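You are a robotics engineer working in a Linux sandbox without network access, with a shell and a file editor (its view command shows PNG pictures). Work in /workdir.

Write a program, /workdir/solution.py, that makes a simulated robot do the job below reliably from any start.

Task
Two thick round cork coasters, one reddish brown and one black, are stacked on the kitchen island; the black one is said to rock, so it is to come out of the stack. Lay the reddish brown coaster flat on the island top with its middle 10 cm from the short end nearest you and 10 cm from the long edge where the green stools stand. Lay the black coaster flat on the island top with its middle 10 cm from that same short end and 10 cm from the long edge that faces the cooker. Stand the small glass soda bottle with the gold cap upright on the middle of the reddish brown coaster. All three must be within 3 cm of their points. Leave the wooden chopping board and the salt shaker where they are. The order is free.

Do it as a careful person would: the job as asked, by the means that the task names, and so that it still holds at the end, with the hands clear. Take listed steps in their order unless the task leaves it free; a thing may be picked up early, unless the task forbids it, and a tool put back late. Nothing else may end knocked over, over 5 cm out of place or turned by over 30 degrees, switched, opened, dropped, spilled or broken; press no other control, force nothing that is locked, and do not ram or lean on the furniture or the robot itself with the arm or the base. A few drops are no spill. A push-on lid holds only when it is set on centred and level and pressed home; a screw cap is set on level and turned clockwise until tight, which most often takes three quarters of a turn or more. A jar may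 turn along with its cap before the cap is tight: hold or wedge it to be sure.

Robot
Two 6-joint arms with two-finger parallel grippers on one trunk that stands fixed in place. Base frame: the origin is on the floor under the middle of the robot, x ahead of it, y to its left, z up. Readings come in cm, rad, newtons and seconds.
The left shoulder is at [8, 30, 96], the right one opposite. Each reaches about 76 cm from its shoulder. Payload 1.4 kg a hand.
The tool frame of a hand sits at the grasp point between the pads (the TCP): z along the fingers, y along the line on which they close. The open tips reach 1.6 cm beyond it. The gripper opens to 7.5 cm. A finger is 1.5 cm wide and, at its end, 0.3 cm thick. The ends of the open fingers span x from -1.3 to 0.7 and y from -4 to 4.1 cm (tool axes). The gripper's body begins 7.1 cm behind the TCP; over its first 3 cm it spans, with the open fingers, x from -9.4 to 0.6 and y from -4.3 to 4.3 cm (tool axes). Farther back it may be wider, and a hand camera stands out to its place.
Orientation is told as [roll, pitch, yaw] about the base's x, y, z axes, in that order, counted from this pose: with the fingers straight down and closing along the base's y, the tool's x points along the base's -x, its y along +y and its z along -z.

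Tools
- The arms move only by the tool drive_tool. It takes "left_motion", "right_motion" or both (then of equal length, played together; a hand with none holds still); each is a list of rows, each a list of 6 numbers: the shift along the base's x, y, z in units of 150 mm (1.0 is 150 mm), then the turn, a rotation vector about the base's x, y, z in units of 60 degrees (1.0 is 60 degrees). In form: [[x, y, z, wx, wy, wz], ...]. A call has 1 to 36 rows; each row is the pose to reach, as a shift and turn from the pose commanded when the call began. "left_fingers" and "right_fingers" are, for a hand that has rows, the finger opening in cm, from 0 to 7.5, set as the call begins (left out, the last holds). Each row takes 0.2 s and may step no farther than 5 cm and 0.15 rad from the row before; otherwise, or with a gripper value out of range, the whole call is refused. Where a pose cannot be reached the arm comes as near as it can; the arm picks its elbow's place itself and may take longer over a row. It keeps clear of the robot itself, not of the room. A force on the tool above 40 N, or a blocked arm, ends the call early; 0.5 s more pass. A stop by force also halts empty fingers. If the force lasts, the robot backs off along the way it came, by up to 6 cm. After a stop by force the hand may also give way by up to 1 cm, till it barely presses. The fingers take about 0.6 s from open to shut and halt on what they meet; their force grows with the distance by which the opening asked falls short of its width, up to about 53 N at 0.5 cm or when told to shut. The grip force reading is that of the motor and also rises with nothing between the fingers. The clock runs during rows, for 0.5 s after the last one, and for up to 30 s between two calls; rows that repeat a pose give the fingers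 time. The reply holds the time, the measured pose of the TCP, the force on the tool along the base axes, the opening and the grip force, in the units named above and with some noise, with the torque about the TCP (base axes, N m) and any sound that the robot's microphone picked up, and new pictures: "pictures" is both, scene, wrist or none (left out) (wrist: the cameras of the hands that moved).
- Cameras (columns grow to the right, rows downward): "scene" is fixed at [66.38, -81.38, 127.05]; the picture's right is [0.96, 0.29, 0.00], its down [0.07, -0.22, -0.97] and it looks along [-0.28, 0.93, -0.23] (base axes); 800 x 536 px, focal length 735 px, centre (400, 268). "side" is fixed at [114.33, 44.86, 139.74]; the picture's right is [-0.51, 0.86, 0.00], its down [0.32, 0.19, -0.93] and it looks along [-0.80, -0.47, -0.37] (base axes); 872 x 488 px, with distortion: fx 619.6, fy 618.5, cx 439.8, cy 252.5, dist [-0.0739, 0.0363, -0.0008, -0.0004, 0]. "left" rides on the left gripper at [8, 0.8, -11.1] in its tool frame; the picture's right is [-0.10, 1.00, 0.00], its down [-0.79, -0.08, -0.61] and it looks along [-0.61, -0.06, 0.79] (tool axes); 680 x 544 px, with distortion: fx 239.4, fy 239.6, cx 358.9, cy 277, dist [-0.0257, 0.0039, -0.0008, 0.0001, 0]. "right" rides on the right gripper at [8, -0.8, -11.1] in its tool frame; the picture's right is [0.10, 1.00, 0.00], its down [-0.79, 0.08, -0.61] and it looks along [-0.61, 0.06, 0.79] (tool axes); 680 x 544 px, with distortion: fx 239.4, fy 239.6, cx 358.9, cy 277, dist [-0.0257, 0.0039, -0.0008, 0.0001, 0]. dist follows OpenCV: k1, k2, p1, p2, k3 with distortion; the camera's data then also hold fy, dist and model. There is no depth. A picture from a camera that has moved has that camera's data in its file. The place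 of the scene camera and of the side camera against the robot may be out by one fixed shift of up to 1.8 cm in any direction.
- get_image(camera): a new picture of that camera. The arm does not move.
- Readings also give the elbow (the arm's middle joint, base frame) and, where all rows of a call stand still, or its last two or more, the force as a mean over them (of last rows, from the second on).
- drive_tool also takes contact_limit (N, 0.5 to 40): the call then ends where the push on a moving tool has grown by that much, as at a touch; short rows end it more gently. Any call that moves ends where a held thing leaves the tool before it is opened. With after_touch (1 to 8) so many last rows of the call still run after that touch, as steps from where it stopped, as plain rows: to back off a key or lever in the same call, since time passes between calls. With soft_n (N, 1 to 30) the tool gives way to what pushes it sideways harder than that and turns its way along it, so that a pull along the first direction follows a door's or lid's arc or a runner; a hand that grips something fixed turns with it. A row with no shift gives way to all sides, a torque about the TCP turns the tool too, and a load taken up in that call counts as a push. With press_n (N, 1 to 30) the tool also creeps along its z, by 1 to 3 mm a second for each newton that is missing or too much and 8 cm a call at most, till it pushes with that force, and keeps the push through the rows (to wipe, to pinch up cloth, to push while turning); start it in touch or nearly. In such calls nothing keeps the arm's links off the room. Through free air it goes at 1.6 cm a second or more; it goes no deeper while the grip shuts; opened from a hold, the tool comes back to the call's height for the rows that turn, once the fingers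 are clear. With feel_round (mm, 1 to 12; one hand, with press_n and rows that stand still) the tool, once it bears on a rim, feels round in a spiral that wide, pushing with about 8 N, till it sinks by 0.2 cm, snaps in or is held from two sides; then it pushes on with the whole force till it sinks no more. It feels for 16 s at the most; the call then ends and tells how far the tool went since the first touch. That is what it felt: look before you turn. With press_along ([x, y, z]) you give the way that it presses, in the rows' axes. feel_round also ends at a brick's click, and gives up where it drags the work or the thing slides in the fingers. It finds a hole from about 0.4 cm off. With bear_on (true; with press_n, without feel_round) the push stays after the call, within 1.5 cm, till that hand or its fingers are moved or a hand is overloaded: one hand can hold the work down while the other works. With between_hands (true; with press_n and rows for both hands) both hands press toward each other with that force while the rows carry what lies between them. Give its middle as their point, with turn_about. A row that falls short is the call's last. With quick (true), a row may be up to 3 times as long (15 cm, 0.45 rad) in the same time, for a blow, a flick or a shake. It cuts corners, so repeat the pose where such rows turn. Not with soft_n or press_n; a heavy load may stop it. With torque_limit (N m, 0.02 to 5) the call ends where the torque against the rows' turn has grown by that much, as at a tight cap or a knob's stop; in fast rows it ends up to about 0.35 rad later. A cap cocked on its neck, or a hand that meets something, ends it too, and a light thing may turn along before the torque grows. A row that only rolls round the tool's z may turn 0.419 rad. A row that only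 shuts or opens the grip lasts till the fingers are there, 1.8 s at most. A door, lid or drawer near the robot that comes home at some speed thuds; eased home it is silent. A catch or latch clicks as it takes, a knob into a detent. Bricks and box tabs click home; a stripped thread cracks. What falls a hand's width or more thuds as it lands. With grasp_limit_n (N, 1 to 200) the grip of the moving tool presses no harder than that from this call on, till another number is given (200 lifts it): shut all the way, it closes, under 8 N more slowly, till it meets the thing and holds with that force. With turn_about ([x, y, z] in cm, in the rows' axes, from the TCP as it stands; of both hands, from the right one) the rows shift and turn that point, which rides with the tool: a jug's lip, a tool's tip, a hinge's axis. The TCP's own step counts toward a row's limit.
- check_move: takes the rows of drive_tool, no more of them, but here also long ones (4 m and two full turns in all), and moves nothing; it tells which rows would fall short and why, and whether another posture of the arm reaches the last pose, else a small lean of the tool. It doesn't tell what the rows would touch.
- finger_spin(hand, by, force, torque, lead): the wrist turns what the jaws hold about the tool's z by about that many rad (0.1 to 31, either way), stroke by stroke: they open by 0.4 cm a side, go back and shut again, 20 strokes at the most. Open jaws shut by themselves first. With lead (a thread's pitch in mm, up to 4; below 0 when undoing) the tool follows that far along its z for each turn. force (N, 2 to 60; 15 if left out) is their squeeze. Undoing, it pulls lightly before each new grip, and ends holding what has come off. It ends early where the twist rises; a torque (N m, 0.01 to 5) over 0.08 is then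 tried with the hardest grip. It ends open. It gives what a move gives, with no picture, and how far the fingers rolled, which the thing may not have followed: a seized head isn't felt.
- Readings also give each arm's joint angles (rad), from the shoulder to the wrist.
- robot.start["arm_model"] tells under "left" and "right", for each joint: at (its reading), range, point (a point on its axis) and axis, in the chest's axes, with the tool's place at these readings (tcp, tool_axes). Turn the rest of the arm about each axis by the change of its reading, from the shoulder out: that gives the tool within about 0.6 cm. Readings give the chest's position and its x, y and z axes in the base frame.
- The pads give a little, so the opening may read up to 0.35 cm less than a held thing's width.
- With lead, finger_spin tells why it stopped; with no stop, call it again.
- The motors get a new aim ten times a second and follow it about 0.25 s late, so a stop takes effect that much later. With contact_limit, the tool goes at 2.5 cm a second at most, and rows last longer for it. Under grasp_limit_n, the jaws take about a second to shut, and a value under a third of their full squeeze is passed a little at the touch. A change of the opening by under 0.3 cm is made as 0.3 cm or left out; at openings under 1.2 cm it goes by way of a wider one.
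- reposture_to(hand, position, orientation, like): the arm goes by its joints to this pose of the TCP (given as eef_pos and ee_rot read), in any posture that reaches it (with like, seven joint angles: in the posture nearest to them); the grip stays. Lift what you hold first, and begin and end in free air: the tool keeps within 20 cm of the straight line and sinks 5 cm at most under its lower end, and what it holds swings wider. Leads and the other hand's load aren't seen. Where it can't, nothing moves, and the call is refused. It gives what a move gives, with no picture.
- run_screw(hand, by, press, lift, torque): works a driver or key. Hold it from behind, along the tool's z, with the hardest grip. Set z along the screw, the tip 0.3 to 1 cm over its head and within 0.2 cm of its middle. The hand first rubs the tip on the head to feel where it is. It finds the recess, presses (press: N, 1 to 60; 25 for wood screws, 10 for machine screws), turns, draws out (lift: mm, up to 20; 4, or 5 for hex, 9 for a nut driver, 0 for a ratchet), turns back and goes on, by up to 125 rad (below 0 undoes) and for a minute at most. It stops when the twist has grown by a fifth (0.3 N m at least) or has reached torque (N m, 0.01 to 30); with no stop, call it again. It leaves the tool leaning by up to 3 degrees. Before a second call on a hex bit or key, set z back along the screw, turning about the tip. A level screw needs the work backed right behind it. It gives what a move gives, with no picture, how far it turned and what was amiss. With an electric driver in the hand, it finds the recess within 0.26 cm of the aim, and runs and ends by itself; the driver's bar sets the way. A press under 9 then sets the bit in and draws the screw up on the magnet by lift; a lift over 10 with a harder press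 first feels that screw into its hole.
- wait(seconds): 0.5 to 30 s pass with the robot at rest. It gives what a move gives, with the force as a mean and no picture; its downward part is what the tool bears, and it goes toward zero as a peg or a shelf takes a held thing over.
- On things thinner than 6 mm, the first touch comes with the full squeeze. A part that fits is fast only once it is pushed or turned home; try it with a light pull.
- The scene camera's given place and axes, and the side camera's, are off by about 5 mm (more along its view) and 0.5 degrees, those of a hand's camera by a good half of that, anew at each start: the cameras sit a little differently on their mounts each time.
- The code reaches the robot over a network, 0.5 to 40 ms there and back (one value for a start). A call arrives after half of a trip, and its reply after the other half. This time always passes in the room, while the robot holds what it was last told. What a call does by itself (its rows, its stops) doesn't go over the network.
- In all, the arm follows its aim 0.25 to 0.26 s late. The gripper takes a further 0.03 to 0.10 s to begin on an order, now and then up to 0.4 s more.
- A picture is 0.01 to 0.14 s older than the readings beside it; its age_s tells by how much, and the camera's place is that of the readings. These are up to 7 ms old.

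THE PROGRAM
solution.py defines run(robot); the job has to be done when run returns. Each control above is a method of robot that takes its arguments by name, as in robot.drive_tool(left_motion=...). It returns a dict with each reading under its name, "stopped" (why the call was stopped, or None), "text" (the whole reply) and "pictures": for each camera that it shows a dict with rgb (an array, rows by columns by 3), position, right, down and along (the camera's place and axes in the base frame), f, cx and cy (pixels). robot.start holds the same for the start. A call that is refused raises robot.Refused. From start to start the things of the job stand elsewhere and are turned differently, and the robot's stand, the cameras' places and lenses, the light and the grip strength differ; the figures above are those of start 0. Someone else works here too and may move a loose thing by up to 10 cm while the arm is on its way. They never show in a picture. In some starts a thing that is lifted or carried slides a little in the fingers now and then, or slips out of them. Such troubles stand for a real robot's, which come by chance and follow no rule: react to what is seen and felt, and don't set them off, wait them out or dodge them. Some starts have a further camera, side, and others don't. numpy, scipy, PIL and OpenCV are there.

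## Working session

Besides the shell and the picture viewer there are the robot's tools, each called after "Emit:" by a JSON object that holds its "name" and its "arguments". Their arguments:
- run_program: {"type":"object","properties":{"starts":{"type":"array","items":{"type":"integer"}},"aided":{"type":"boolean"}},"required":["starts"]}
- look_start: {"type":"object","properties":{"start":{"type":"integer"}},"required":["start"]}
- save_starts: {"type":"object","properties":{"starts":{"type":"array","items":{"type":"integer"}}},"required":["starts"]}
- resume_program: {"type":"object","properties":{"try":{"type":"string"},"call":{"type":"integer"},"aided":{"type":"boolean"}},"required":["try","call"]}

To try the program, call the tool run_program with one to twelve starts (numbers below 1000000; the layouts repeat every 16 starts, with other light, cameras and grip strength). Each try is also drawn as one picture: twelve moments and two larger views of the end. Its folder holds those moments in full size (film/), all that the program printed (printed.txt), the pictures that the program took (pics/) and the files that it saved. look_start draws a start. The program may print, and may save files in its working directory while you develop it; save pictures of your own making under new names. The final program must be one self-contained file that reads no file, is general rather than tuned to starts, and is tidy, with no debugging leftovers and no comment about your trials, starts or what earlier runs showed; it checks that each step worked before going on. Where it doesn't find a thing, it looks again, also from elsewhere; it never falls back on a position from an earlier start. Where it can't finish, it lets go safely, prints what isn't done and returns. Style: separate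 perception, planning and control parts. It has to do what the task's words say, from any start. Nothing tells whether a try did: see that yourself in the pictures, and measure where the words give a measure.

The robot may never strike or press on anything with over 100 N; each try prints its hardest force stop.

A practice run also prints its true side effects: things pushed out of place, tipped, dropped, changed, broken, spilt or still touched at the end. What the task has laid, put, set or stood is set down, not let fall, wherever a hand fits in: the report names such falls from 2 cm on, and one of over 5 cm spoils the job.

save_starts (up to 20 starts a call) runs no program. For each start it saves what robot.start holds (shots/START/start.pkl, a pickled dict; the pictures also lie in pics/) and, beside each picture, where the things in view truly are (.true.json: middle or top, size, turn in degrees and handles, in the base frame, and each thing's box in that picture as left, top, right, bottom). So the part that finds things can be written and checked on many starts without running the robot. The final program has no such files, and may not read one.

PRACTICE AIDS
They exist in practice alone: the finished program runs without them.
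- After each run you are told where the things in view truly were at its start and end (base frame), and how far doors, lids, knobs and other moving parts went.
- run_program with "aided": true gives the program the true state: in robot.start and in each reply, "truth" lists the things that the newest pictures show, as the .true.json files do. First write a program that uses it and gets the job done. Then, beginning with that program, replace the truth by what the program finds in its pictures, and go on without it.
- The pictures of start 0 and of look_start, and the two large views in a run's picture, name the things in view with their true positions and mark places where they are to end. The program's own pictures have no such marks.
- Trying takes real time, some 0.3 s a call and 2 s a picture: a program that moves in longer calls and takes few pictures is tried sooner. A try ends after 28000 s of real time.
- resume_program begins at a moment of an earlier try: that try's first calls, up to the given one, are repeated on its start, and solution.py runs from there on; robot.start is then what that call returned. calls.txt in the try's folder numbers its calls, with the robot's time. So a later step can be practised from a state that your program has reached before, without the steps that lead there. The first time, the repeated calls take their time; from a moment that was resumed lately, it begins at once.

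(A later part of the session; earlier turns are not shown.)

View /workdir/runs/016_start90/film.png

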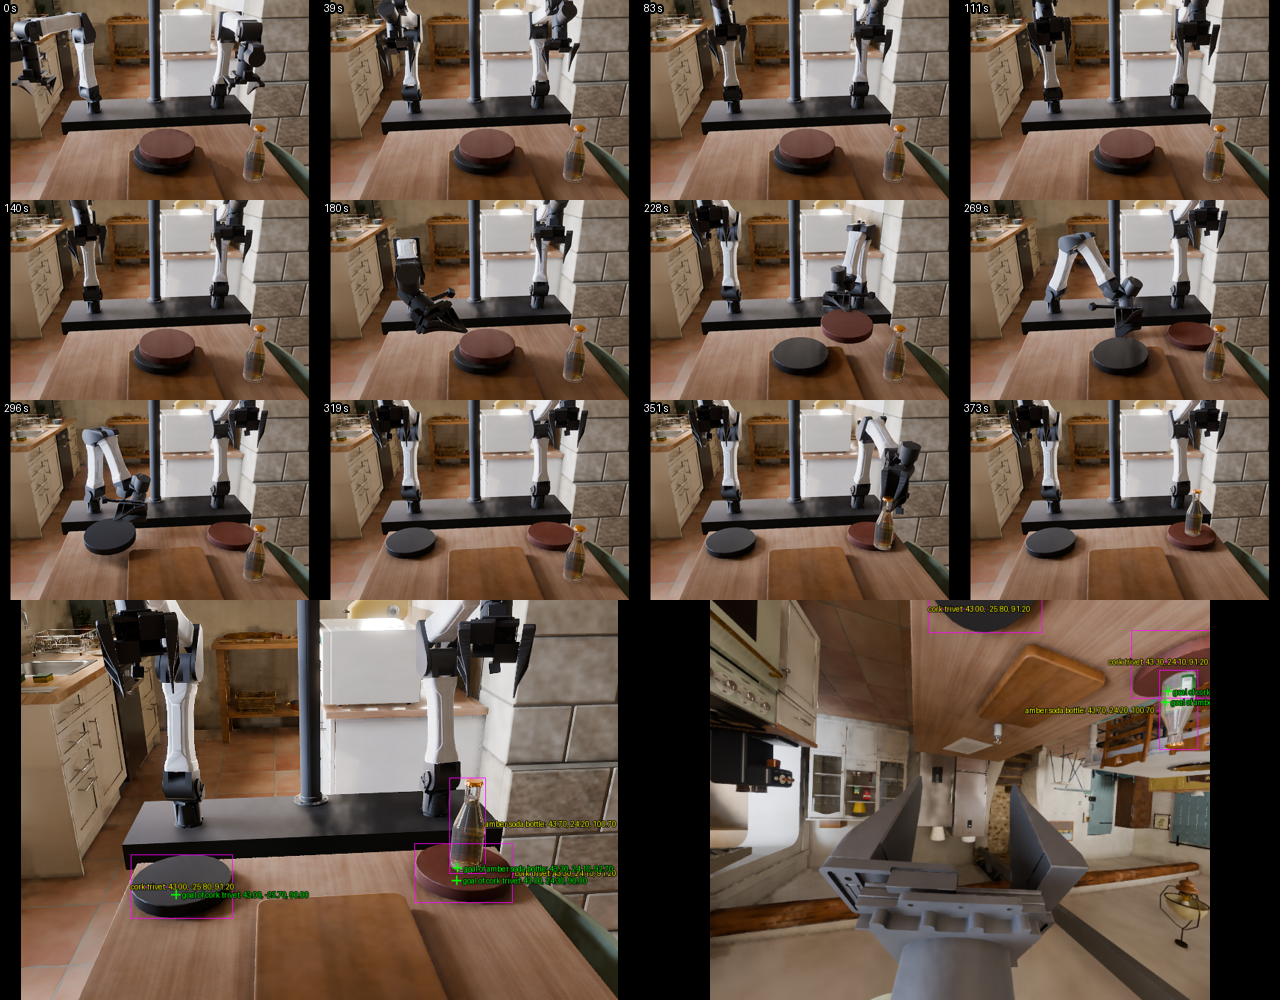

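```bash
cd /workdir && cat src/d_find.py src/e_eyes.py
```

```text
# ----------------------------------------------------------------------------------------------
# Perception: first guesses, from anywhere on the island
# ----------------------------------------------------------------------------------------------
def coaster_template(material):
    return [(np.r_[ring(3.5, 1.6, 6), ring(7.2, 1.2, 14)], material, 1.0), (ring(11, 1.2, 14), material, -0.7)]


def board_outline(inset):
    return Prism(BOARD_LENGTH - 2 * inset, BOARD_WIDTH - 2 * inset, 2.0, 0, 0, 4.0).ring + BOARD_HEIGHT / 2 * UP


# For each kind of thing: points, the material expected there, and the weight of seeing it.
TEMPLATES = {
    "red": coaster_template("red"),
    "black": coaster_template("black"),
    "board": [(np.r_[board_outline(2), board_outline(6)], "laden timber", 1.0), (board_outline(-3), "timber", -1.0)],
    "bottle": [(ring(0.7, 16.4, 6), "gold", 1.0), (np.r_[ring(3.5, 16.1, 6), ring(0.5, 13.5, 2)], "gold", -1.0),
               (np.r_[ring(1.5, 2.5, 4), ring(1.5, 5.5, 4)], "green", 1.0), (ring(5.5, 4, 8), "green", -0.7)],
    "shaker": [(np.r_[ring(1, 1.5, 4), ring(1, 4, 4)], "white", 1.0), (ring(5, 3, 10), "white", -1.0)],
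}


def best_apart(places, scores, count, distance):
    """The indices of the best-scoring places that lie some distance apart."""
    chosen = []
    for index in np.argsort(-np.asarray(scores))[:600]:
        if len(chosen) < count and all(gap_xy(places[index], places[other]) > distance for other in chosen):
            chosen.append(index)
    return chosen


def island_guesses(view):
    """Island poses whose near end and long edges lie on borders of wood in this view."""
    along, across = np.arange(15.0, 115.0), np.arange(-90.0, 90.0)
    grid = np.stack(np.meshgrid(along, across, TABLE_Z, indexing="ij"), axis=-1)[:, :, 0]
    half, length = round(ISLAND_WIDTH / 2), 50
    poses, scores = [], []
    for yaw in np.radians(np.arange(-60, 61, 2.5)):
        colour, shown = view.sample(grid @ turn_z(yaw).T)
        wood = likeness("wood", colour)

        def border(axis, inward):
            inner, outer = (np.roll(colour, -way, axis) for way in (inward, -inward))
            contrast = np.linalg.norm((inner - outer) * [1, 2.5, 2], axis=-1)
            clear = np.roll(wood * shown, -2 * inward, axis) * np.roll(shown, inward, axis)
            return (ramp(contrast, 0.1, 0.4) * clear).astype(np.float32)

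        end = cv2.blur(border(0, 1), (2 * half, 1))
        sides = np.roll(border(1, 1), half, 1) + np.roll(border(1, -1), -half, 1)
        sides = cv2.blur(cv2.dilate(sides, np.ones((1, 3))), (1, length), anchor=(0, 0))
        score = (np.sqrt(np.maximum(end, 0)) * np.sqrt(np.maximum(sides, 0)))[2:length, half:-half]
        row, column = np.unravel_index(np.argmax(score), score.shape)
        poses.append(Pose(turn_z(yaw) @ (grid[row + 2, column + half] + [ISLAND_LENGTH / 2, 0, 0]), turn_z(yaw)))
        scores.append(score.max())
    return [poses[index] for index in best_apart([pose.pos for pose in poses], scores, 2, 8.0)]


def resemblance(kind, views, places, rot):
    """For each place, how well the views' colours suit a thing there, summed over the views."""
    score = np.zeros(len(places))
    for view, (points, material, weight) in itertools.product(views, TEMPLATES[kind]):
        colour, shown = view.sample(places[:, None] + points @ rot.T)
        score += weight * (likeness(material, colour) * shown).mean(axis=1)
    return score


def support_height(places, supports):
    """The height of the highest top under each place."""
    height = np.full(np.shape(places)[:-1], TABLE_Z)
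    for body in supports:
        over = body.shape.footprint_gap(body.pose.local(places)) < 0
        height = np.where(over, np.maximum(height, body.pos[2] + body.shape.high), height)
    return height


def resting_pose(place, supports):
    """How a coaster rests over a place: level, or leaning where it is over the edge of a support."""
    underside = np.concatenate([ring(radius, 0, 24) for radius in np.linspace(1, COASTER_RADIUS - 0.6, 8)])
    heights = support_height(place + underside, supports)
    plane = linprog([0, 0, 1], -(underside + UP), -heights, bounds=(None, None)).x
    return Pose([*place[:2], plane[2]], turn_by([np.arctan(plane[1]), -np.arctan(plane[0]), 0]))


def island_places(island, spacing, inset=0.0):
    """A grid over the nearer part of the island's top."""
    along = np.arange(inset, 85, spacing) - ISLAND_LENGTH / 2
    across = np.arange(inset, ISLAND_WIDTH - inset + 0.1, spacing) - ISLAND_WIDTH / 2
    return island.pose.at(np.stack(np.meshgrid(along, across, 0), axis=-1).reshape(-1, 3))


def thing_guesses(kind, views, island, supports, rises=(0.0,)):
    """Poses on the island where the views show the thing's colours."""
    spacing, yaws = (2.5, np.radians(np.arange(0, 180, 15))) if kind == "board" else (1.0, [0.0])
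    places = island_places(island, spacing)
    places[:, 2] = support_height(places, supports)
    places = np.concatenate([places + rise * UP for rise in rises])
    guesses = []
    for yaw in yaws:
        rot = island.pose.rot @ turn_z(yaw)
        scores = resemblance(kind, views, places, rot)
        guesses += [(scores[index], Pose(places[index], rot)) for index in best_apart(places, scores, 4, 5.0)]
    return [pose for _, pose in sorted(guesses, key=lambda guess: -guess[0])[:8]]


def stool_side(views, island):
    """+1 where the green stools stand at the island's left long edge, -1 where at its right one."""
    along, out = np.meshgrid(np.arange(5.0, 70.0) - ISLAND_LENGTH / 2, np.arange(1.0, 8.0) + ISLAND_WIDTH / 2)
    green = {1: 0.0, -1: 0.0}
    for view, side in itertools.product(views, green):
        points = np.dstack([along, side * out, np.full(out.shape, -2.0)])
        eye = island.pose.local(view.camera.pos)
        on_floor = eye + (points - eye) * (eye[2] + TABLE_Z) / (eye[2] + 2.0)
        past_cabinet = side * on_floor[..., 1] > ISLAND_WIDTH / 2
        colour, shown = view.sample(island.pose.at(points))
        green[side] += (likeness("green", colour) * shown * past_cabinet).sum()
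    return max(green, key=green.get)


# ----------------------------------------------------------------------------------------------
# Perception: what is believed about the hands and the things
# ----------------------------------------------------------------------------------------------
class ArmError:
    """A Kalman filter for how an arm differs from its readings: joint zeros, base shift and turn, tool shift."""
    INITIAL = np.r_[np.radians([0.5, 0.5, 0.9, 3.5, 1.8, 2.2]), 1.1, 0.5, 0.2, np.radians([0.2, 0.8, 0.3]), [0.25] * 3]
    DRIFT = np.r_[np.radians([0.15, 0.2, 0.25, 0.4, 0.3, 0.3]), np.zeros(6), [0.2] * 3]

    def __init__(self, hand):
        self.hand = hand
        self.state, self.covariance = np.zeros(15), np.diag(self.INITIAL ** 2)
        self.last_joints = np.zeros(6)

    def frames(self, state):
        """The turn and shift of the whole arm, and the shift of its tool."""
        base = Pose(ARM_BASE[self.hand])
        return base.stepped(state[6:12]) @ base.inverse(), Pose(state[12:])

    def locate(self, joints, state=None):
        """The true tool pose and arm chain at these joint readings."""
        state = self.state if state is None else state
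        outer, inner = self.frames(state)
        tool, chain = forward(self.hand, joints + state[:6])
        return outer @ tool @ inner, outer.at(chain)

    def joints_for(self, pose):
        """The joint readings at which the tool truly has this pose, or None."""
        outer, inner = self.frames(self.state)
        joints = inverse(self.hand, outer.inverse() @ pose @ inner.inverse())
        return None if joints is None else joints - self.state[:6]

    def slopes(self, joints):
        here = self.locate(joints)[0]
        steps = [here.step_to(self.locate(joints, self.state + 1e-4 * axis)[0]) for axis in np.eye(15)]
        return np.array(steps).T / 1e-4

    def expect(self, joints):
        """The tool as a Body to be fitted. The farther the arm has gone since the last look, the less is known."""
        travel = min(1.0, 0.15 + np.abs(joints - self.last_joints).sum() / 2)
        self.covariance += travel * np.diag(self.DRIFT ** 2)
        self.last_joints = joints
        slopes = self.slopes(joints)
        tool = Body(self.hand, self.locate(joints)[0])
        tool.spread = np.linalg.cholesky(slopes @ self.covariance @ slopes.T)
        return tool

    def learn(self, pose, doubt):
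        """Take in the fitted pose of the tool last expected, and the covariance that the fit left."""
        for _ in range(2):
            slopes = self.slopes(self.last_joints)
            expected = slopes @ self.covariance @ slopes.T
            gain = self.covariance @ slopes.T @ np.linalg.inv(expected)
            self.state = self.state + gain @ self.locate(self.last_joints)[0].step_to(pose)
        kept = np.eye(15) - gain @ slopes
        self.covariance = kept @ self.covariance @ kept.T + gain @ doubt @ gain.T


GOOD_MATCH = {"island": 0.6, "board": 0.3, "red": 0.35, "black": 0.25, "bottle": 0.5, "shaker": 0.35}
# What each thing may stand on; in this order they are searched for.
SUPPORTS = {"board": (), "red": ("board", "black"), "black": ("board",), "bottle": ("board", "black", "red"),
            "shaker": ()}
CLEAR_MATCH = 0.55


class Eyes:
    """Takes pictures and keeps from them the poses of the things and the errors of the arms."""

    def __init__(self, robot):
        self.robot, self.reading = robot, robot.start
        self.errors = {hand: ArmError(hand) for hand in HANDS}
        pictures = robot.start["pictures"]
        self.fixed = {name: picture_pose(pictures[name]) for name in pictures if name not in HANDS}
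        self.cameras = (*HANDS, *self.fixed)
        self.mounts = {}
        self.things = {}
        self.held = {}  # for a thing in a hand: the point at which it is held
        self.stool_side = 1

    def photograph(self, names):
        self.reading = self.robot.wait(seconds=0.5)
        views = []
        for name in names:
            picture = self.robot.get_image(camera=name)["pictures"][name]
            if name in self.fixed:
                view = View(picture, Body(name, self.fixed[name]).expect(0.15, 0.15, 0.1, 0.1), Pose())
            else:
                if name not in self.mounts:
                    self.mounts[name] = self.measure_mount(picture, read_pose(self.reading, name))
                view = View(picture, self.errors[name].expect(read_joints(self.reading, name)), self.mounts[name])
            self.mask_robot(view)
            views.append(view)
        return views

    @staticmethod
    def measure_mount(picture, tool):
        """Where a hand's camera sits on its tool, from the outline of the open fingers."""
        camera = Body("camera", tool.inverse() @ picture_pose(picture)).expect(0.3, 0.3, 0.3, 0.3)
        fit = Fit([View(picture, camera, Pose())], [Body("fingers", Pose())]).search(24).refine()
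        return camera.pose if fit.match() > 0.3 else camera.expected

    def mask_robot(self, view):
        for hand in HANDS:
            tool, chain = self.errors[hand].locate(read_joints(self.reading, hand))
            for part in gripper_parts(self.reading[hand + "_width"]):
                view.mask(tool.at(part))
            for start, end, radius in arm_rods(tool, chain) if view.carrier.kind != hand else ():
                view.mask(np.array([start, end]), radius + 0.8)

    def learn_arms(self, fit):
        for view in fit.views:
            if view.carrier.kind in HANDS and fit.match(view=view) > 0.3:
                self.errors[view.carrier.kind].learn(view.carrier.pose, fit.doubt(view.carrier))

    @staticmethod
    def align(view, bodies):
        """Find a camera's pose against fixed bodies, from several beginnings where it is much in doubt."""
        carrier, random = view.carrier, np.random.default_rng(0)
        expected, options = carrier.expected, []
        doubtful = np.abs(carrier.spread[3:]).max() > np.radians(1) or np.abs(carrier.spread[:3]).max() > 1
        for attempt in range(10 if doubtful else 1):
            carrier.pose = expected.stepped(carrier.spread @ random.normal(0, 1.2, 6) * (attempt > 0))
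            carrier.expected = carrier.pose
            fit = Fit([view], [body.expect() for body in bodies]).search(40 if doubtful else 20).search(12)
            carrier.expected = expected
            fit.refine()
            options.append((fit.evidence()[0] - (fit.surprise() ** 2).sum(), carrier.pose))
            if fit.match() > 0.7:
                break
        carrier.pose = max(options, key=lambda option: option[0])[1]

    def find_island(self, views):
        """Try the guesses of all views, and keep the one that suits the hands' pictures best."""
        hand_views = [view for view in views if view.carrier.kind in HANDS]
        options = []
        for pose in [pose for view in views for pose in island_guesses(view)]:
            if any(gap_xy(pose.pos, island.pos) < 3 and match > 0.85 for _, match, island, _ in options):
                continue
            island = Body("island", pose)
            for view in hand_views:
                self.align(view, [island])
            fit = Fit(hand_views, [island.expect(5.0, 0, 0, 5.0)]).refine()
            merit = fit.evidence()[0] * fit.match() - 2 * (fit.surprise() ** 2).sum()
            match = min(fit.match(view=view) for view in hand_views)
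            options.append((merit, match, island, [view.carrier.pose for view in hand_views]))
        _, match, island, poses = max(options, key=lambda option: option[0])
        if match > GOOD_MATCH["island"]:
            for view, pose in zip(hand_views, poses):
                view.carrier.pose = pose
            self.things["island"] = island.expect()
            self.stool_side = stool_side(hand_views, island)
        return "island" in self.things

    def supports(self, kind):
        return [self.things[other] for other in SUPPORTS[kind] if other in self.things]

    def rest(self, body):
        """Put the estimate level on what is under it, if it lies nearly so."""
        height = support_height(body.pos, self.supports(body.kind))
        if abs(body.pos[2] - height) < 1.0 and body.tilt < 5:
            body.pose = Pose([*body.pos[:2], height], turn_z(bearing(body.pose.rot[:, 0])))

    def fit_alone(self, body, views, reach):
        """Fit one body while the cameras and all else stay as they are."""
        spreads = [view.carrier.spread for view in views]
        for view in views:
            view.carrier.spread = np.zeros((6, 0))
        others = [other for other in self.things.values() if other.kind != body.kind]
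        fit = Fit(views, [body], others).search(reach).search(10).refine()
        for view, spread in zip(views, spreads):
            view.carrier.spread = spread
        return fit

    def find(self, kind, views):
        """Search the island for a thing; it is forgotten where it isn't found."""
        former = self.things.pop(kind, None)
        rises = (0.0, COASTER_HEIGHT) if kind == "red" else (0.0,)
        guesses = thing_guesses(kind, views, self.things["island"], self.supports(kind), rises)
        if kind == "black" and "red" in self.things and self.things["red"].pos[2] > TABLE_Z + 1.5:
            guesses.append(self.things["red"].pose.shifted(-COASTER_HEIGHT * UP))
        bodies = [Body(kind, pose) for pose in guesses + ([former.pose] if former else [])]
        if kind in COASTERS:
            resting = [Body(kind, resting_pose(body.pos, self.supports(kind))) for body in bodies]
            bodies += [body for body in resting if body.tilt > 3]
        options = []
        for body in bodies:
            body.expect(2.0, 0.5 * (kind in COASTERS), 4.0 * (body.tilt > 3), 8.0 * (kind == "board"))
            fit = self.fit_alone(body, views, 24)
            colours = resemblance(kind, views, body.pos[None], body.pose.rot)[0] / len(views)
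            within = any(other.gap(body.pos + 1.2 * UP) < 0.2 for other in self.things.values())
            if fit.match() + 0.3 * colours > GOOD_MATCH[kind] and not within:
                options.append((np.sqrt(fit.evidence()[0]) * (fit.match() + 0.5 * colours), body))
        if options:
            self.things[kind] = max(options, key=lambda option: option[0])[1]
            self.rest(self.things[kind])

    def loosen(self, body, times=1.0):
        """Expect a thing where it was: give or take a little, or as it may give in the fingers that hold it."""
        if body.kind not in self.held:
            return body.expect(0.3 * times, 0, 0, 0.5 * times * (body.kind == "board"))
        shift, rise = (0.15, 0.5) if body.kind == "bottle" else (0.5, 0.15)
        return body.expect(shift * times, rise * times, 2.0 * np.sqrt(times), pivot=self.held[body.kind])

    def polish(self, views, play=1.0):
        """Fit cameras and things together."""
        for kind, body in self.things.items():
            if kind != "island":
                self.loosen(body, play)
        return Fit(views, list(self.things.values())).refine()

    def settle(self, views):
        """Fit cameras, things and the island itself together, all of them loosely."""
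        self.things["island"].expect(3.0, 0, 0, 3.0)
        fit = self.polish(views, play=6.0)
        self.things["island"].expect()
        for kind in set(JOB_THINGS) & set(self.things):
            self.rest(self.things[kind])
        return fit

    def survey(self):
        """Find what isn't known yet, with all cameras; the first time, that includes the cameras' own errors."""
        if "island" in self.things:
            self.look(*self.cameras)
            return
        views = self.photograph(self.cameras)
        hand_views, fixed_views = views[:len(HANDS)], views[len(HANDS):]
        if not self.find_island(views):
            return
        for kind in ("board", "red", "black"):
            self.find(kind, hand_views)
        self.settle(hand_views)
        for view in fixed_views:
            view.carrier.expect(1.3, 1.3, 0.5, 0.5)
            self.align(view, self.things.values())
        fit = self.settle(views)
        for kind in SUPPORTS:
            if kind not in self.things or fit.match(self.things[kind]) < CLEAR_MATCH:
                self.find(kind, views)
        self.learn_arms(self.settle(views))
        self.fixed = {view.carrier.kind: view.carrier.pose for view in fixed_views}

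    def follow(self, views):
        """Align the cameras and follow the things. Tells for each thing in view how well it matches."""
        for view in views:
            self.align(view, [body for body in self.things.values() if body.kind not in self.held])
        matches = {kind: 0.0 for kind in SUPPORTS if kind not in self.things}
        for kind in (kind for kind in ("board", *JOB_THINGS) if kind in self.things):
            body = self.things[kind]
            former, options = body.pose, []
            for times, reach, handicap in ((1, 10, 0.0), (5, 30, 0.08)):
                body.pose = former
                total, count = self.fit_alone(self.loosen(body, times), views, reach).evidence()
                options.append((total / max(count, 12) - handicap, count, body.pose))
                if options[-1][0] > CLEAR_MATCH:
                    break
            match, count, pose = max(options, key=lambda option: option[0])
            body.pose = pose if match >= GOOD_MATCH[kind] else former
            if count >= 12 and kind not in self.held:
                matches[kind] = match
        return matches

    def look(self, *cameras):
        """Bring all estimates up to date; what is missed is searched for with all cameras."""
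        views = self.photograph(cameras)
        matches = self.follow(views)
        if any(matches.get(kind, 1) < GOOD_MATCH[kind] for kind in JOB_THINGS) and len(views) < len(self.cameras):
            views += self.photograph([name for name in self.cameras if name not in cameras])
            matches = self.follow(views)
        if len(views) == len(self.cameras):
            for kind in SUPPORTS:
                if matches.get(kind, 1) < CLEAR_MATCH:
                    self.find(kind, views)
        self.learn_arms(self.polish(views))
```

```bash
cd /workdir && head -12 runs/016_start90/log.txt | cut -c1-200; cat dev/t_first.py dev/sumfirst.py; cd dev; python3 lk.py 016_start90 0,1 left,right,scene,side
```

```text
#1 1 l move<begin n2 p[ 30.6  29.8 103.3] dip90 e[-0. -0. -0.]0.1 f[-0.  0.  0.] w7.5 
#2 2 r move<begin n2 p[ 23.6 -45.9 103.3] dip89 e[ 0. -0.  0.]0.1 f[-0.  0.  0.] w7.5 
#3 4 l travel<look_from<begin n7 p[ 33.   25.2 116.6] dip53 e[-0.2  0.2 -0.4]1.1 f[2. 0. 1.] w7.5 
#4 6 r travel<look_from<begin n10 p[ 33.2 -25.3 116.7] dip53 e[ 0.1 -0.3 -0.3]0.9 f[ 0. -2. -1.] w7.5 
FIND black None -> None
L0 left:0.60(1.9,4.8) right:0.66(0.6,3.2) | red[55.   0.8 92.8]t0m0.78 | TRUE 
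L1 left:0.61(1.4,4.9) right:0.66(0.6,4.5) scene:0.48 side:0.54 | red[55.1 -0.2 92.8]t0m0.42 | TRUE
FIND board [60.1  2.1 90. ] -> [64.1 -0.2 90. ]
FIND red [55.1 -0.2 92.8] -> [55.1 -0.2 92.8]
FIND black None -> None
L2 left:0.59(1.3,5.0) right:0.63(0.9,4.5) scene:0.66 side:0.55 | red[55.2 -0.3 92.8]t0m0.42 bottle[63.  23.9 90. ]t0m0.49 | TRUE
#10 25 l travel<look_from<look_around n4 p[ 32.9  30.  120.7] dip44 e[0.1 0.  0.1]0.4 f[-2. -2. -3.] w7.5 
"""replay the first looks of logged runs offline; errors against truth"""
from lab import *
def decode(c): return {**c,'rgb':cv2.imdecode(c['rgb'],1)}
class Replay:
    def __init__(s,run,drop=()):
        s.L=pickle.load(open(f'/workdir/runs/{run}/log.pkl','rb'));s.i=0
        s.start=dict(s.L[0]['reading'],pictures={n:decode(c) for n,c in s.L[0]['pics'].items() if n not in drop})
    def wait(s,seconds): return s.L[s.i]['reading']
    def get_image(s,camera): return {'pictures':{camera:decode(s.L[s.i]['pics'][camera])}}
def report(E,n):
    B=true_bodies(n%16);I=E.things['island'].pose@Pose([-63,0,0]);IT=B['island'].pose@Pose([-63,0,0]);out=[];bad=False
    for k in('board','red','black','bottle'):
        if k not in E.things: out.append(k+':None');bad=True;continue
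        b=E.things[k];d=I.local(b.pos)-IT.local(B[k].pos);s=f"{k}:{d.round(1)}";bad|=np.linalg.norm(d)>1.6
        if k=='board':
            y=(np.degrees(bearing(b.pose.rot[:,0])-bearing(I.rot[:,0]))+90)%180-90;s+='y%.0f'%y;bad|=abs(y)>3
        out.append(s)
    return ' '.join(out).replace('  ',' ')+(' shaker' if 'shaker' in E.things else ' -')+(' BAD' if bad else '')
def one(run):
    t=time.time();R=Replay(run,DROP);E=Eyes(R);n=int(run.split('start')[1]);E.survey()
    if 'island' not in E.things: return run+' NO ISLAND'
    a=report(E,n);t=time.time()-t
    if TWO: R.i=1;E.survey();a+='\n             '+report(E,n)
    return f"{run} {E.stool_side} {t:.0f}s {a}"
DROP=('side',) if 'noside' in sys.argv else ();TWO='two' in sys.argv
if __name__=='__main__':
    from multiprocessing import Pool
    runs=[os.path.basename(d) for p in sys.argv[1:] if p not in('noside','two') for d in sorted(glob.glob('/workdir/runs/'+p)) if os.path.exists(d+'/log.pkl')]
    with Pool(2) as p:
        for r in p.imap(one,runs): print(r,flush=True)
import sys,re,numpy as np
E={}
for l in sys.stdin:
    if 'BAD' in l or 'NO ISL' in l or ' shaker' not in l: print(l.strip())
    for k,v in re.findall(r'(\w+):\[(.*?)\]',l): E.setdefault(k,[]).append(np.array(v.split(),float))
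for k,v in E.items(): v=np.array(v);print(k,len(v),'mean',v.mean(0).round(2),'max',np.abs(v).max(0))
```

View /tmp/lk.png

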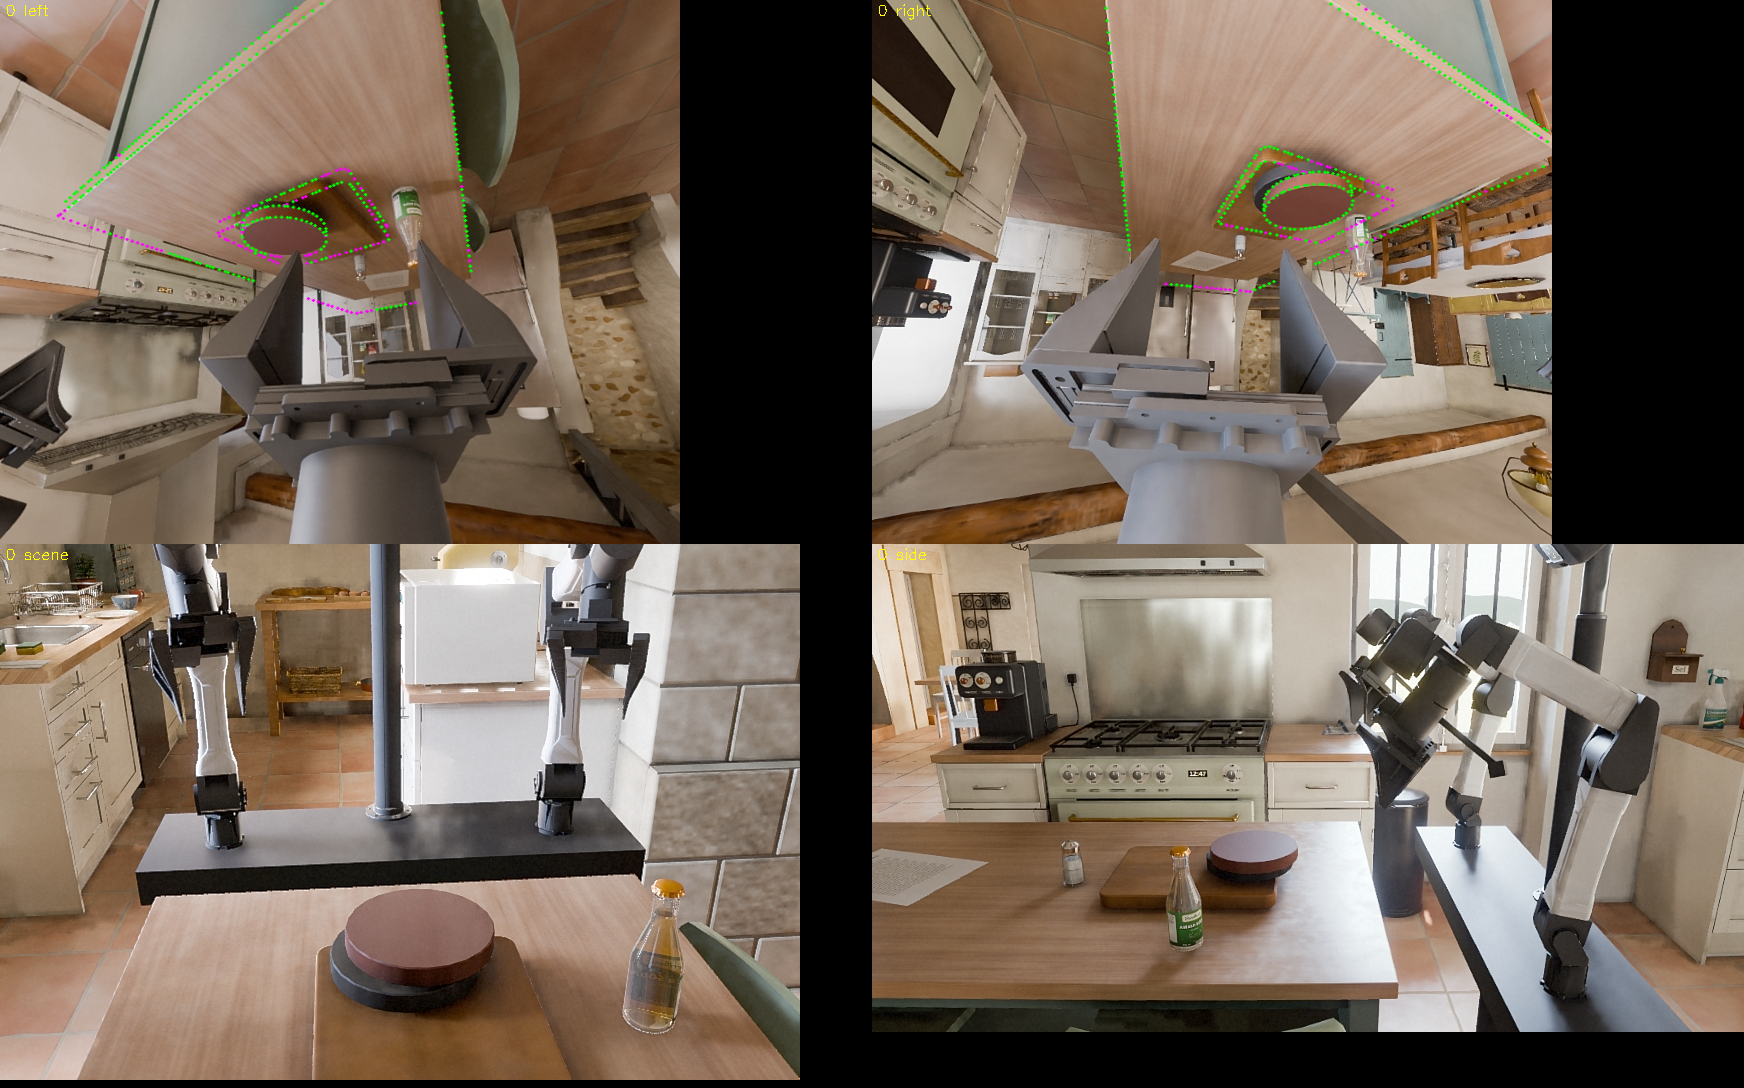

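```bash
cd /workdir && cat src/c_vision.py
```

```text
# ----------------------------------------------------------------------------------------------
# Perception: shapes
# ----------------------------------------------------------------------------------------------
class Prism:
    """An upright slab with a rounded-rectangle footprint, centred on its origin; also a cylinder."""

    def __init__(self, length, width, corner, low, high, spacing):
        self.core, self.corner, self.low, self.high = np.array([length, width]) / 2 - corner, corner, low, high
        points, normals = [], []
        signs = [(1, 1), (-1, 1), (-1, -1), (1, -1)]
        for quarter, sign in enumerate(signs):
            centre, following = self.core * sign, self.core * signs[(quarter + 1) % 4]
            count = max(1, round(corner * np.pi / 2 / spacing))
            for angle in (quarter + (np.arange(count) + 0.5) / count) * np.pi / 2:
                normals.append(heading(angle))
                points.append(np.r_[centre, 0] + corner * normals[-1])
            count = round(np.linalg.norm(following - centre) / spacing)
            for share in (np.arange(count) + 0.5) / max(count, 1):
                normals.append(heading((quarter + 1) * np.pi / 2))
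                points.append(np.r_[centre + share * (following - centre), 0] + corner * normals[-1])
        self.ring, self.normals = np.array(points), np.array(normals)

    def edges(self, eye):
        """Visible edge points, their directions, their outward directions, and which lie on the silhouette."""
        facing = np.einsum("ij,ij->i", eye - self.ring, self.normals) > 0
        parts = []
        for level, sign in ((self.high, 1), (self.low, -1)):
            face_seen = sign * (eye[2] - level) > 0
            keep = facing | face_seen
            parts.append((self.ring[keep] + level * UP, np.cross(UP, self.normals[keep]),
                          self.normals[keep] + sign * UP, facing[keep] != face_seen))
        if not self.core.any():
            spread = np.arccos(min(1.0, self.corner / max(np.hypot(eye[0], eye[1]), 1e-6)))
            levels = np.linspace(self.low, self.high, 6)[1:-1, None]
            for sign in (1, -1):
                normal = heading(bearing(eye) + sign * spread)
                parts.append((self.corner * normal + levels * UP, np.tile(UP, (4, 1)), np.tile(normal, (4, 1)),
                              np.ones(4, bool)))
        return [np.concatenate(column) for column in zip(*parts)]

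    def footprint_gap(self, points):
        """Signed distance of points from the footprint's outline."""
        beyond = np.abs(points[..., :2]) - self.core
        return np.linalg.norm(np.maximum(beyond, 0), axis=-1) + np.minimum(beyond.max(axis=-1), 0) - self.corner

    def gap(self, points):
        """Signed distance of points from the solid."""
        side = self.footprint_gap(points)
        face = np.maximum(self.low - points[..., 2], points[..., 2] - self.high)
        return np.hypot(np.maximum(side, 0), np.maximum(face, 0)) + np.minimum(np.maximum(side, face), 0)


class BottleGlass:
    """The bottle's glass, a solid of revolution standing on its origin."""

    def edges(self, eye):
        levels = np.arange(BOTTLE_PROFILE[0, 0], BOTTLE_PROFILE[-1, 0], 0.5)
        radii = np.interp(levels, *BOTTLE_PROFILE.T)
        slopes = np.gradient(radii, levels)
        cosine = (radii + slopes * (eye[2] - levels)) / max(np.hypot(eye[0], eye[1]), 1e-6)
        keep = np.abs(cosine) < 0.8
        angles = bearing(eye) + np.concatenate([np.arccos(cosine[keep]), -np.arccos(cosine[keep])])
        levels, radii, slopes = (np.tile(column[keep], 2)[:, None] for column in (levels, radii, slopes))
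        normals = np.c_[np.cos(angles), np.sin(angles), np.zeros(len(angles))]
        return radii * normals + levels * UP, unit(slopes * normals + UP), normals, np.ones(len(angles), bool)

    def gap(self, points):
        side = np.linalg.norm(points[..., :2], axis=-1) - np.interp(points[..., 2], *BOTTLE_PROFILE.T)
        face = np.maximum(-points[..., 2], points[..., 2] - BOTTLE_HEIGHT)
        return np.hypot(np.maximum(side, 0), np.maximum(face, 0)) + np.minimum(np.maximum(side, face), 0)


class FingerOutline:
    """The outline of the fully open fingers as a hand's own camera sees it, in tool axes."""
    LINES = np.array([[[0.37, 4.21, 1.39], [0.37, 4.60, -0.79]], [[0.37, 4.77, -1.23], [0.07, 6.54, -4.69]],
                      [[-0.90, 3.75, 1.29], [-3.66, 3.75, -2.97]]])

    def edges(self, eye):
        parts = []
        for (start, end), outward in zip(self.LINES, (1, 1, -1)):
            for side in (1, -1):
                points = np.linspace(start, end, round(np.linalg.norm(end - start) / 0.3)) * [1, side, 1]
                parts.append((points, np.tile(unit(points[-1] - points[0]), (len(points), 1)),
                              np.tile([0.0, side * outward, 0.0], (len(points), 1)), np.ones(len(points), bool)))
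        return [np.concatenate(column) for column in zip(*parts)]


def cylinder(radius, low, high, spacing):
    return Prism(2 * radius, 2 * radius, radius, low, high, spacing)


COASTER_SHAPE = cylinder(COASTER_RADIUS - 0.08, 0, COASTER_HEIGHT, 0.5)
# For each kind of thing: its parts as (shape, material). A thing's origin is the middle of its underside,
# the island's that of its top. The outlines allow for how rounded edges look in a picture.
PARTS = {
    "island": [(Prism(ISLAND_LENGTH + 1.0, ISLAND_WIDTH + 0.6, 0.3, -ISLAND_SLAB, 0.15, 1.0), "wood")],
    "board": [(Prism(BOARD_LENGTH - 0.5, BOARD_WIDTH - 0.5, 1.5, 0, BOARD_HEIGHT, 0.7), "board")],
    "red": [(COASTER_SHAPE, "red")],
    "black": [(COASTER_SHAPE, "black")],
    "bottle": [(BottleGlass(), "glass"),
               (cylinder(CAP_RADIUS, BOTTLE_HEIGHT - CAP_HEIGHT, BOTTLE_HEIGHT, 0.3), "gold")],
    "shaker": [(cylinder(SHAKER_RADIUS, 0, SHAKER_HEIGHT, 0.7), "glass")],
    "fingers": [(FingerOutline(), "finger")],
}


class Body:
    """Something whose pose is estimated: the estimate, and what was expected before looking."""

    def __init__(self, kind, pose):
        self.kind, self.pose = kind, pose
        self.expect()

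    def expect(self, shift=0.0, rise=0.0, tilt=0.0, spin=0.0, pivot=None):
        """Take the estimate as expected, uncertain by so many cm and degrees; all zero holds it fixed."""
        sizes = np.r_[shift, shift, rise, np.radians([tilt, tilt, spin])]
        self.expected, self.spread = self.pose, np.diag(sizes)[:, sizes > 0]
        if pivot is not None:
            self.spread[:3] += np.cross(self.spread[3:].T, self.pos - pivot).T
        return self

    @property
    def pos(self):
        return self.pose.pos

    @property
    def tilt(self):
        return np.degrees(np.arccos(np.clip(self.pose.rot[2, 2], -1, 1)))

    @property
    def shape(self):
        return PARTS[self.kind][0][0]

    def gap(self, points):
        return self.shape.gap(self.pose.local(points))

    def surprise(self):
        """The estimate's departure from the expected pose in units of the spread, for the free axes."""
        return np.linalg.pinv(self.spread) @ self.expected.step_to(self.pose)


# ----------------------------------------------------------------------------------------------
# Perception: pictures
# ----------------------------------------------------------------------------------------------
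def likeness(material, colour):
    """How much colours (log brightness, log red/green, log green/blue) look like a material, 0 to 1."""
    light, red, yellow = np.moveaxis(colour, -1, 0)
    if material == "red":
        return ramp(red - 0.7 * yellow, 0.17, 0.30)
    if material == "black":
        return ramp(red + 0.5 * yellow, 0.27, 0.14) * ramp(red, -0.2, -0.1) * ramp(light, 5.0, 4.6)
    if material == "finger":
        return ramp(np.abs(red) + np.abs(yellow), 0.4, 0.25)
    if material == "gold":
        return ramp(yellow - 0.4 * red, 0.17, 0.4) * ramp(red, 0.1, 0.25)
    if material == "board":
        return ramp(yellow, 0.12, 0.3) * ramp(red, 0.1, 0.2) * ramp(red - 0.7 * yellow, 0.25, 0.15)
    if material == "timber":
        return ramp(yellow, 0.2, 0.55) * ramp(red - 0.7 * yellow, 0.25, 0.15)
    if material == "laden timber":
        return np.max([likeness(part, colour) for part in ("timber", *COASTERS)], axis=0)
    if material == "wood":
        return ramp(red, 0.03, 0.1) * ramp(red, 0.5, 0.38) * ramp(yellow, 0.55, 0.38) * ramp(light, 3.5, 3.9)
    if material == "green":
        return ramp(red, 0.02, -0.05) * ramp(yellow, 0.0, 0.06)
    if material == "white":
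        return ramp(np.abs(red) + np.abs(yellow), 0.25, 0.12) * ramp(light, 4.3, 4.8)
    return np.ones_like(light)


def picture_pose(picture):
    return Pose(picture["position"], np.array([picture["right"], picture["down"], picture["along"]]).T)


class View:
    """One picture. Its camera sits at `mount` on `carrier`, a Body: a hand's tool, or a fixed camera itself."""

    def __init__(self, picture, carrier, mount):
        self.carrier, self.mount = carrier, mount
        self.focal = np.array([picture["f"], picture.get("fy", picture["f"])])
        self.centre = np.array([picture["cx"], picture["cy"]]) - 0.5
        self.distortion = np.asarray(picture.get("dist", np.zeros(5)), float)
        log = np.log(cv2.GaussianBlur(picture["rgb"].astype(np.float32), (0, 0), 0.6) + 16)
        self.colour = np.dstack([log.mean(axis=2), log[..., 0] - log[..., 1], log[..., 1] - log[..., 2]])
        self.robot_depth = np.full(log.shape[:2], np.inf, np.float32)

    @property
    def camera(self):
        return self.carrier.pose @ self.mount

    def project(self, points):
        """Pixels and depths of points."""
        local = self.camera.local(points)
        depth = local[..., 2]
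        x, y = (np.clip(local[..., axis] / np.maximum(depth, 0.1), -3, 3) for axis in (0, 1))
        k1, k2, p1, p2, k3 = self.distortion
        r2 = x * x + y * y
        scale = 1 + r2 * (k1 + r2 * (k2 + r2 * k3))
        bent = np.stack([x * scale + 2 * p1 * x * y + p2 * (r2 + 2 * x * x),
                         y * scale + p1 * (r2 + 2 * y * y) + 2 * p2 * x * y], axis=-1)
        return bent * self.focal + self.centre, depth

    def mask(self, corners, radius=0.0):
        """Mark the picture as covered by the robot within the hull of these corners, widened by a radius."""
        pixels, depth = self.project(corners)
        ahead = depth > max(radius, 1.0)
        if ahead.sum() < 2 or np.abs(pixels[ahead]).max() > 3000:
            return
        pixels, depth = pixels[ahead], depth[ahead]
        rim = pixels[:, None] + ring(1, 0, 8)[:, :2] * (radius * self.focal[0] / depth + 3)[:, None, None]
        cover = np.zeros(self.robot_depth.shape, np.uint8)
        cv2.fillConvexPoly(cover, cv2.convexHull(rim.reshape(-1, 2).astype(np.int32)), 1)
        self.robot_depth[cover > 0] = np.minimum(self.robot_depth[cover > 0], depth.min() - radius)

    def shows(self, pixels, depth):
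        """Which of these projected points are in the picture and not behind the robot."""
        size = np.array(self.robot_depth.shape[::-1])
        inside = (depth > 3) & (pixels > 3).all(axis=-1) & (pixels < size - 4).all(axis=-1)
        column, row = np.moveaxis(np.clip(pixels, 0, size - 1).astype(int), -1, 0)
        return inside & (depth < self.robot_depth[row, column])

    def colours(self, pixels):
        """Interpolated colours at a two-dimensional array of pixels."""
        return cv2.remap(self.colour, pixels.astype(np.float32), None, cv2.INTER_LINEAR,
                         borderMode=cv2.BORDER_REPLICATE)

    def sample(self, points):
        """The colours at a two-dimensional array of points, and which of the points the picture shows."""
        pixels, depth = self.project(points)
        return self.colours(pixels), self.shows(pixels, depth)


# ----------------------------------------------------------------------------------------------
# Perception: fitting shapes to edges
# ----------------------------------------------------------------------------------------------
EDGE_NOISE = {"wood": 1.5, "board": 3.0, "red": 1.0, "black": 1.2, "glass": 1.5, "gold": 1.0, "finger": 1.0}  # px
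SAMPLE_SPACING = 5.0  # px


class Contour:
    """Points on the visible edges of one part of a body in one view, with the picture's edges near them."""

    def __init__(self, view, body, shape, material, others, reach):
        self.view, self.body, self.material = view, body, material
        eye = view.camera.pos
        points, along, outward, silhouette = shape.edges(body.pose.local(eye))
        world = body.pose.at(points)
        pixels, depth = view.project(world)
        keep = view.shows(pixels, depth)
        for other in others:
            if keep.any():
                keep[keep] = ~hidden_by(other, world[keep], eye)
        travelled = np.cumsum(np.r_[0, np.linalg.norm(np.diff(pixels, axis=0), axis=1)])
        keep &= np.diff(np.r_[-1, travelled // (SAMPLE_SPACING / (2 if material == "gold" else 1))]) > 0
        self.points, self.pixels, self.silhouette = points[keep], pixels[keep], silhouette[keep]
        self.offsets = np.arange(-reach, reach + 1.0)
        if len(self.points):
            tangent, out = (view.project(body.pose.at(self.points + 0.05 * way[keep]))[0] - self.pixels
                            for way in (along, outward))
            normals = unit(tangent)[:, ::-1] * [1, -1]
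            self.normals = normals * np.where(np.einsum("ij,ij->i", normals, out) < 0, -1, 1)[:, None]
            self.strength = self.measure(depth[keep])

    def measure(self, depth):
        """Edge strength (0 to 1) for each point at each offset along its normal."""
        pad = 4
        offsets = np.arange(self.offsets[0] - pad, self.offsets[-1] + pad + 1)
        line = self.pixels[:, None] + offsets[None, :, None] * self.normals[:, None]
        across = self.normals[:, None, ::-1] * [1, -1]
        colour = np.mean([self.view.colours(line + shift * across) for shift in (-2, -1, 0, 1, 2)], axis=0)

        def at(shift):
            return colour[:, pad + shift:colour.shape[1] - pad + shift]

        contrast = np.linalg.norm((at(1) + 0.5 * at(2) - at(-1) - 0.5 * at(-2)) / 1.5 * [1, 2.5, 2], axis=-1)
        band = (1, 2) if self.material == "gold" else (2, 3, 4)
        inner, outer = (likeness(self.material, np.mean([at(sign * k) for k in band], axis=0)) for sign in (-1, 1))
        if self.material in ("red", "black", "gold"):
            fitting = np.where(self.silhouette[:, None], inner * (1 - 0.7 * outer), 0.6 * inner * outer)
        else:
            fitting = (0.15 + 0.85 * inner) * np.where(self.silhouette[:, None], 1.0, 0.15 + 0.85 * outer)
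        seen = self.view.shows(line[:, pad:-pad], depth[:, None])
        return contrast / (contrast + 0.12) * fitting * seen

    def position(self):
        """Where the points lie along their normals with the present estimates, in px."""
        pixels = self.view.project(self.body.pose.at(self.points))[0]
        return np.einsum("ij,ij->i", pixels - self.pixels, self.normals)

    def slopes(self, columns, count):
        """How position() changes with the free pose axes, each in units of its spread."""
        world = self.body.pose.at(self.points)
        here = self.view.project(world)[0]
        pull = np.stack([np.einsum("ij,ij->i", self.view.project(world + 0.01 * axis)[0] - here, self.normals)
                         for axis in np.eye(3)], axis=1) / 0.01
        slopes = np.zeros((len(world), count))
        for body, sign in ((self.body, 1), (self.view.carrier, -1)):
            if body in columns:
                slopes[:, columns[body]] = sign * np.c_[pull, np.cross(world - body.pos, pull)] @ body.spread
        return slopes

    def nearest_edges(self, width):
        """For each point the offset and the strength of the best edge within about `width` px of it."""
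        strength = self.strength
        peaks = (strength[:, 1:-1] >= strength[:, :-2]) & (strength[:, 1:-1] > strength[:, 2:])
        closeness = np.exp(-0.5 * ((self.offsets[1:-1] - self.position()[:, None]) / width) ** 2)
        best = np.argmax(strength[:, 1:-1] * peaks * closeness, axis=1)
        rows = np.arange(len(best))
        before, top, after = (strength[rows, best + k] for k in range(3))
        fine = np.clip(0.5 * (after - before) / np.maximum(2 * top - before - after, 1e-6), -0.5, 0.5)
        return self.offsets[best + 1] + fine, top * peaks[rows, best]


def hidden_by(body, points, eye):
    """Which points a body hides from the eye."""
    rays = eye - points
    lengths = np.linalg.norm(rays, axis=1, keepdims=True)
    nearest = np.einsum("ij,ij->i", body.pos - points, rays / lengths)[:, None]
    steps = np.clip(nearest + np.linspace(-20, 20, 41), 0.6, lengths)
    return body.gap(points[:, None] + steps[..., None] * (rays / lengths)[:, None]).min(axis=1) < 0.1


class Fit:
    """Adjusts the free poses of bodies and cameras until the bodies' edges lie on the pictures' edges."""

    def __init__(self, views, bodies, others=()):
        self.views, self.bodies = views, bodies
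        self.solids = [body for body in dict.fromkeys([*bodies, *others]) if body.kind not in ("island", "fingers")]
        self.columns, self.count = {}, 0
        for body in bodies + [view.carrier for view in views]:
            size = body.spread.shape[1]
            if size and body not in self.columns:
                self.columns[body] = slice(self.count, self.count + size)
                self.count += size
        self.contours, self.normal = [], np.eye(self.count)

    def trace(self, reach):
        self.contours = []
        for view, body in itertools.product(self.views, self.bodies):
            others = [other for other in self.solids if other is not body]
            for shape, material in PARTS[body.kind]:
                contour = Contour(view, body, shape, material, others, reach)
                if len(contour.points) > 2:
                    self.contours.append(contour)

    def surprise(self):
        return np.concatenate([body.surprise() for body in self.columns])

    def apply(self, step):
        for body, columns in self.columns.items():
            body.pose = body.pose.stepped(body.spread @ step[columns])

    def search(self, reach):
        """A wide random search that narrows round after round; it gets past edges that merely lie nearer."""
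        self.trace(reach)
        if not self.contours:
            return self
        slopes = np.concatenate([contour.slopes(self.columns, self.count) for contour in self.contours])
        strength = np.concatenate([c.strength / EDGE_NOISE[c.material] for c in self.contours]).astype(np.float32)
        rows, start = np.arange(len(strength)), self.surprise()
        random = np.random.default_rng(0)
        mean, scatter = -start, np.eye(self.count)
        for blur in np.geomspace(reach / 7, 1.0, 14):
            size = 2 * int(blur / 2) + 1
            table = cv2.GaussianBlur(cv2.dilate(strength, np.ones((1, size))), (0, 1), blur * 0.6)
            trials = random.multivariate_normal(mean, scatter, 700, method="cholesky")
            places = np.clip(np.rint(trials @ slopes.T).astype(int) + reach, 0, 2 * reach)
            scores = table[rows, places].sum(axis=1) - 0.5 * ((trials + start) ** 2).sum(axis=1)
            best = trials[np.argsort(-scores)[:60]]
            mean = best.mean(axis=0)
            scatter = 0.85 * np.atleast_2d(np.cov(best.T)) + 0.25 * scatter
        self.apply(mean)
        return self

    def refine(self, widths=(4.0, 2.5, 1.5)):
        """Robust least squares on the nearest edges."""
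        for width in widths:
            self.trace(int(2.5 * width) + 2)
            for _ in range(3 if self.count else 0):
                self.normal, gradient = np.eye(self.count), -self.surprise()
                for contour in self.contours:
                    target, strength = contour.nearest_edges(width)
                    miss = target - contour.position()
                    weight = strength / (1 + (miss / width) ** 2) ** 2 / EDGE_NOISE[contour.material] ** 2
                    slopes = contour.slopes(self.columns, self.count)
                    self.normal += slopes.T @ (slopes * weight[:, None])
                    gradient += slopes.T @ (weight * miss)
                self.apply(np.linalg.solve(self.normal, gradient))
        return self

    def doubt(self, body):
        """The covariance left in a body's pose. Neighbouring edge points err together, so each counts in part."""
        identity = np.eye(self.count)
        columns = self.columns[body]
        left = np.linalg.inv(identity + (self.normal - identity) / 10)[columns, columns]
        return body.spread @ left @ body.spread.T

    def evidence(self, body=None, view=None):
        """The summed clearness (0 to 1 each) of the edges under the silhouette points, and their number."""
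        total, count = 0.0, 0
        for contour in self.contours:
            if body in (None, contour.body) and view in (None, contour.view):
                target, strength = contour.nearest_edges(1.5)
                clearness = ramp(strength, 0.2, 0.6) * np.exp(-0.5 * ((target - contour.position()) / 1.5) ** 2)
                total, count = total + clearness[contour.silhouette].sum(), count + contour.silhouette.sum()
        return total, count

    def match(self, body=None, view=None):
        total, count = self.evidence(body, view)
        return total / max(count, 8)
```

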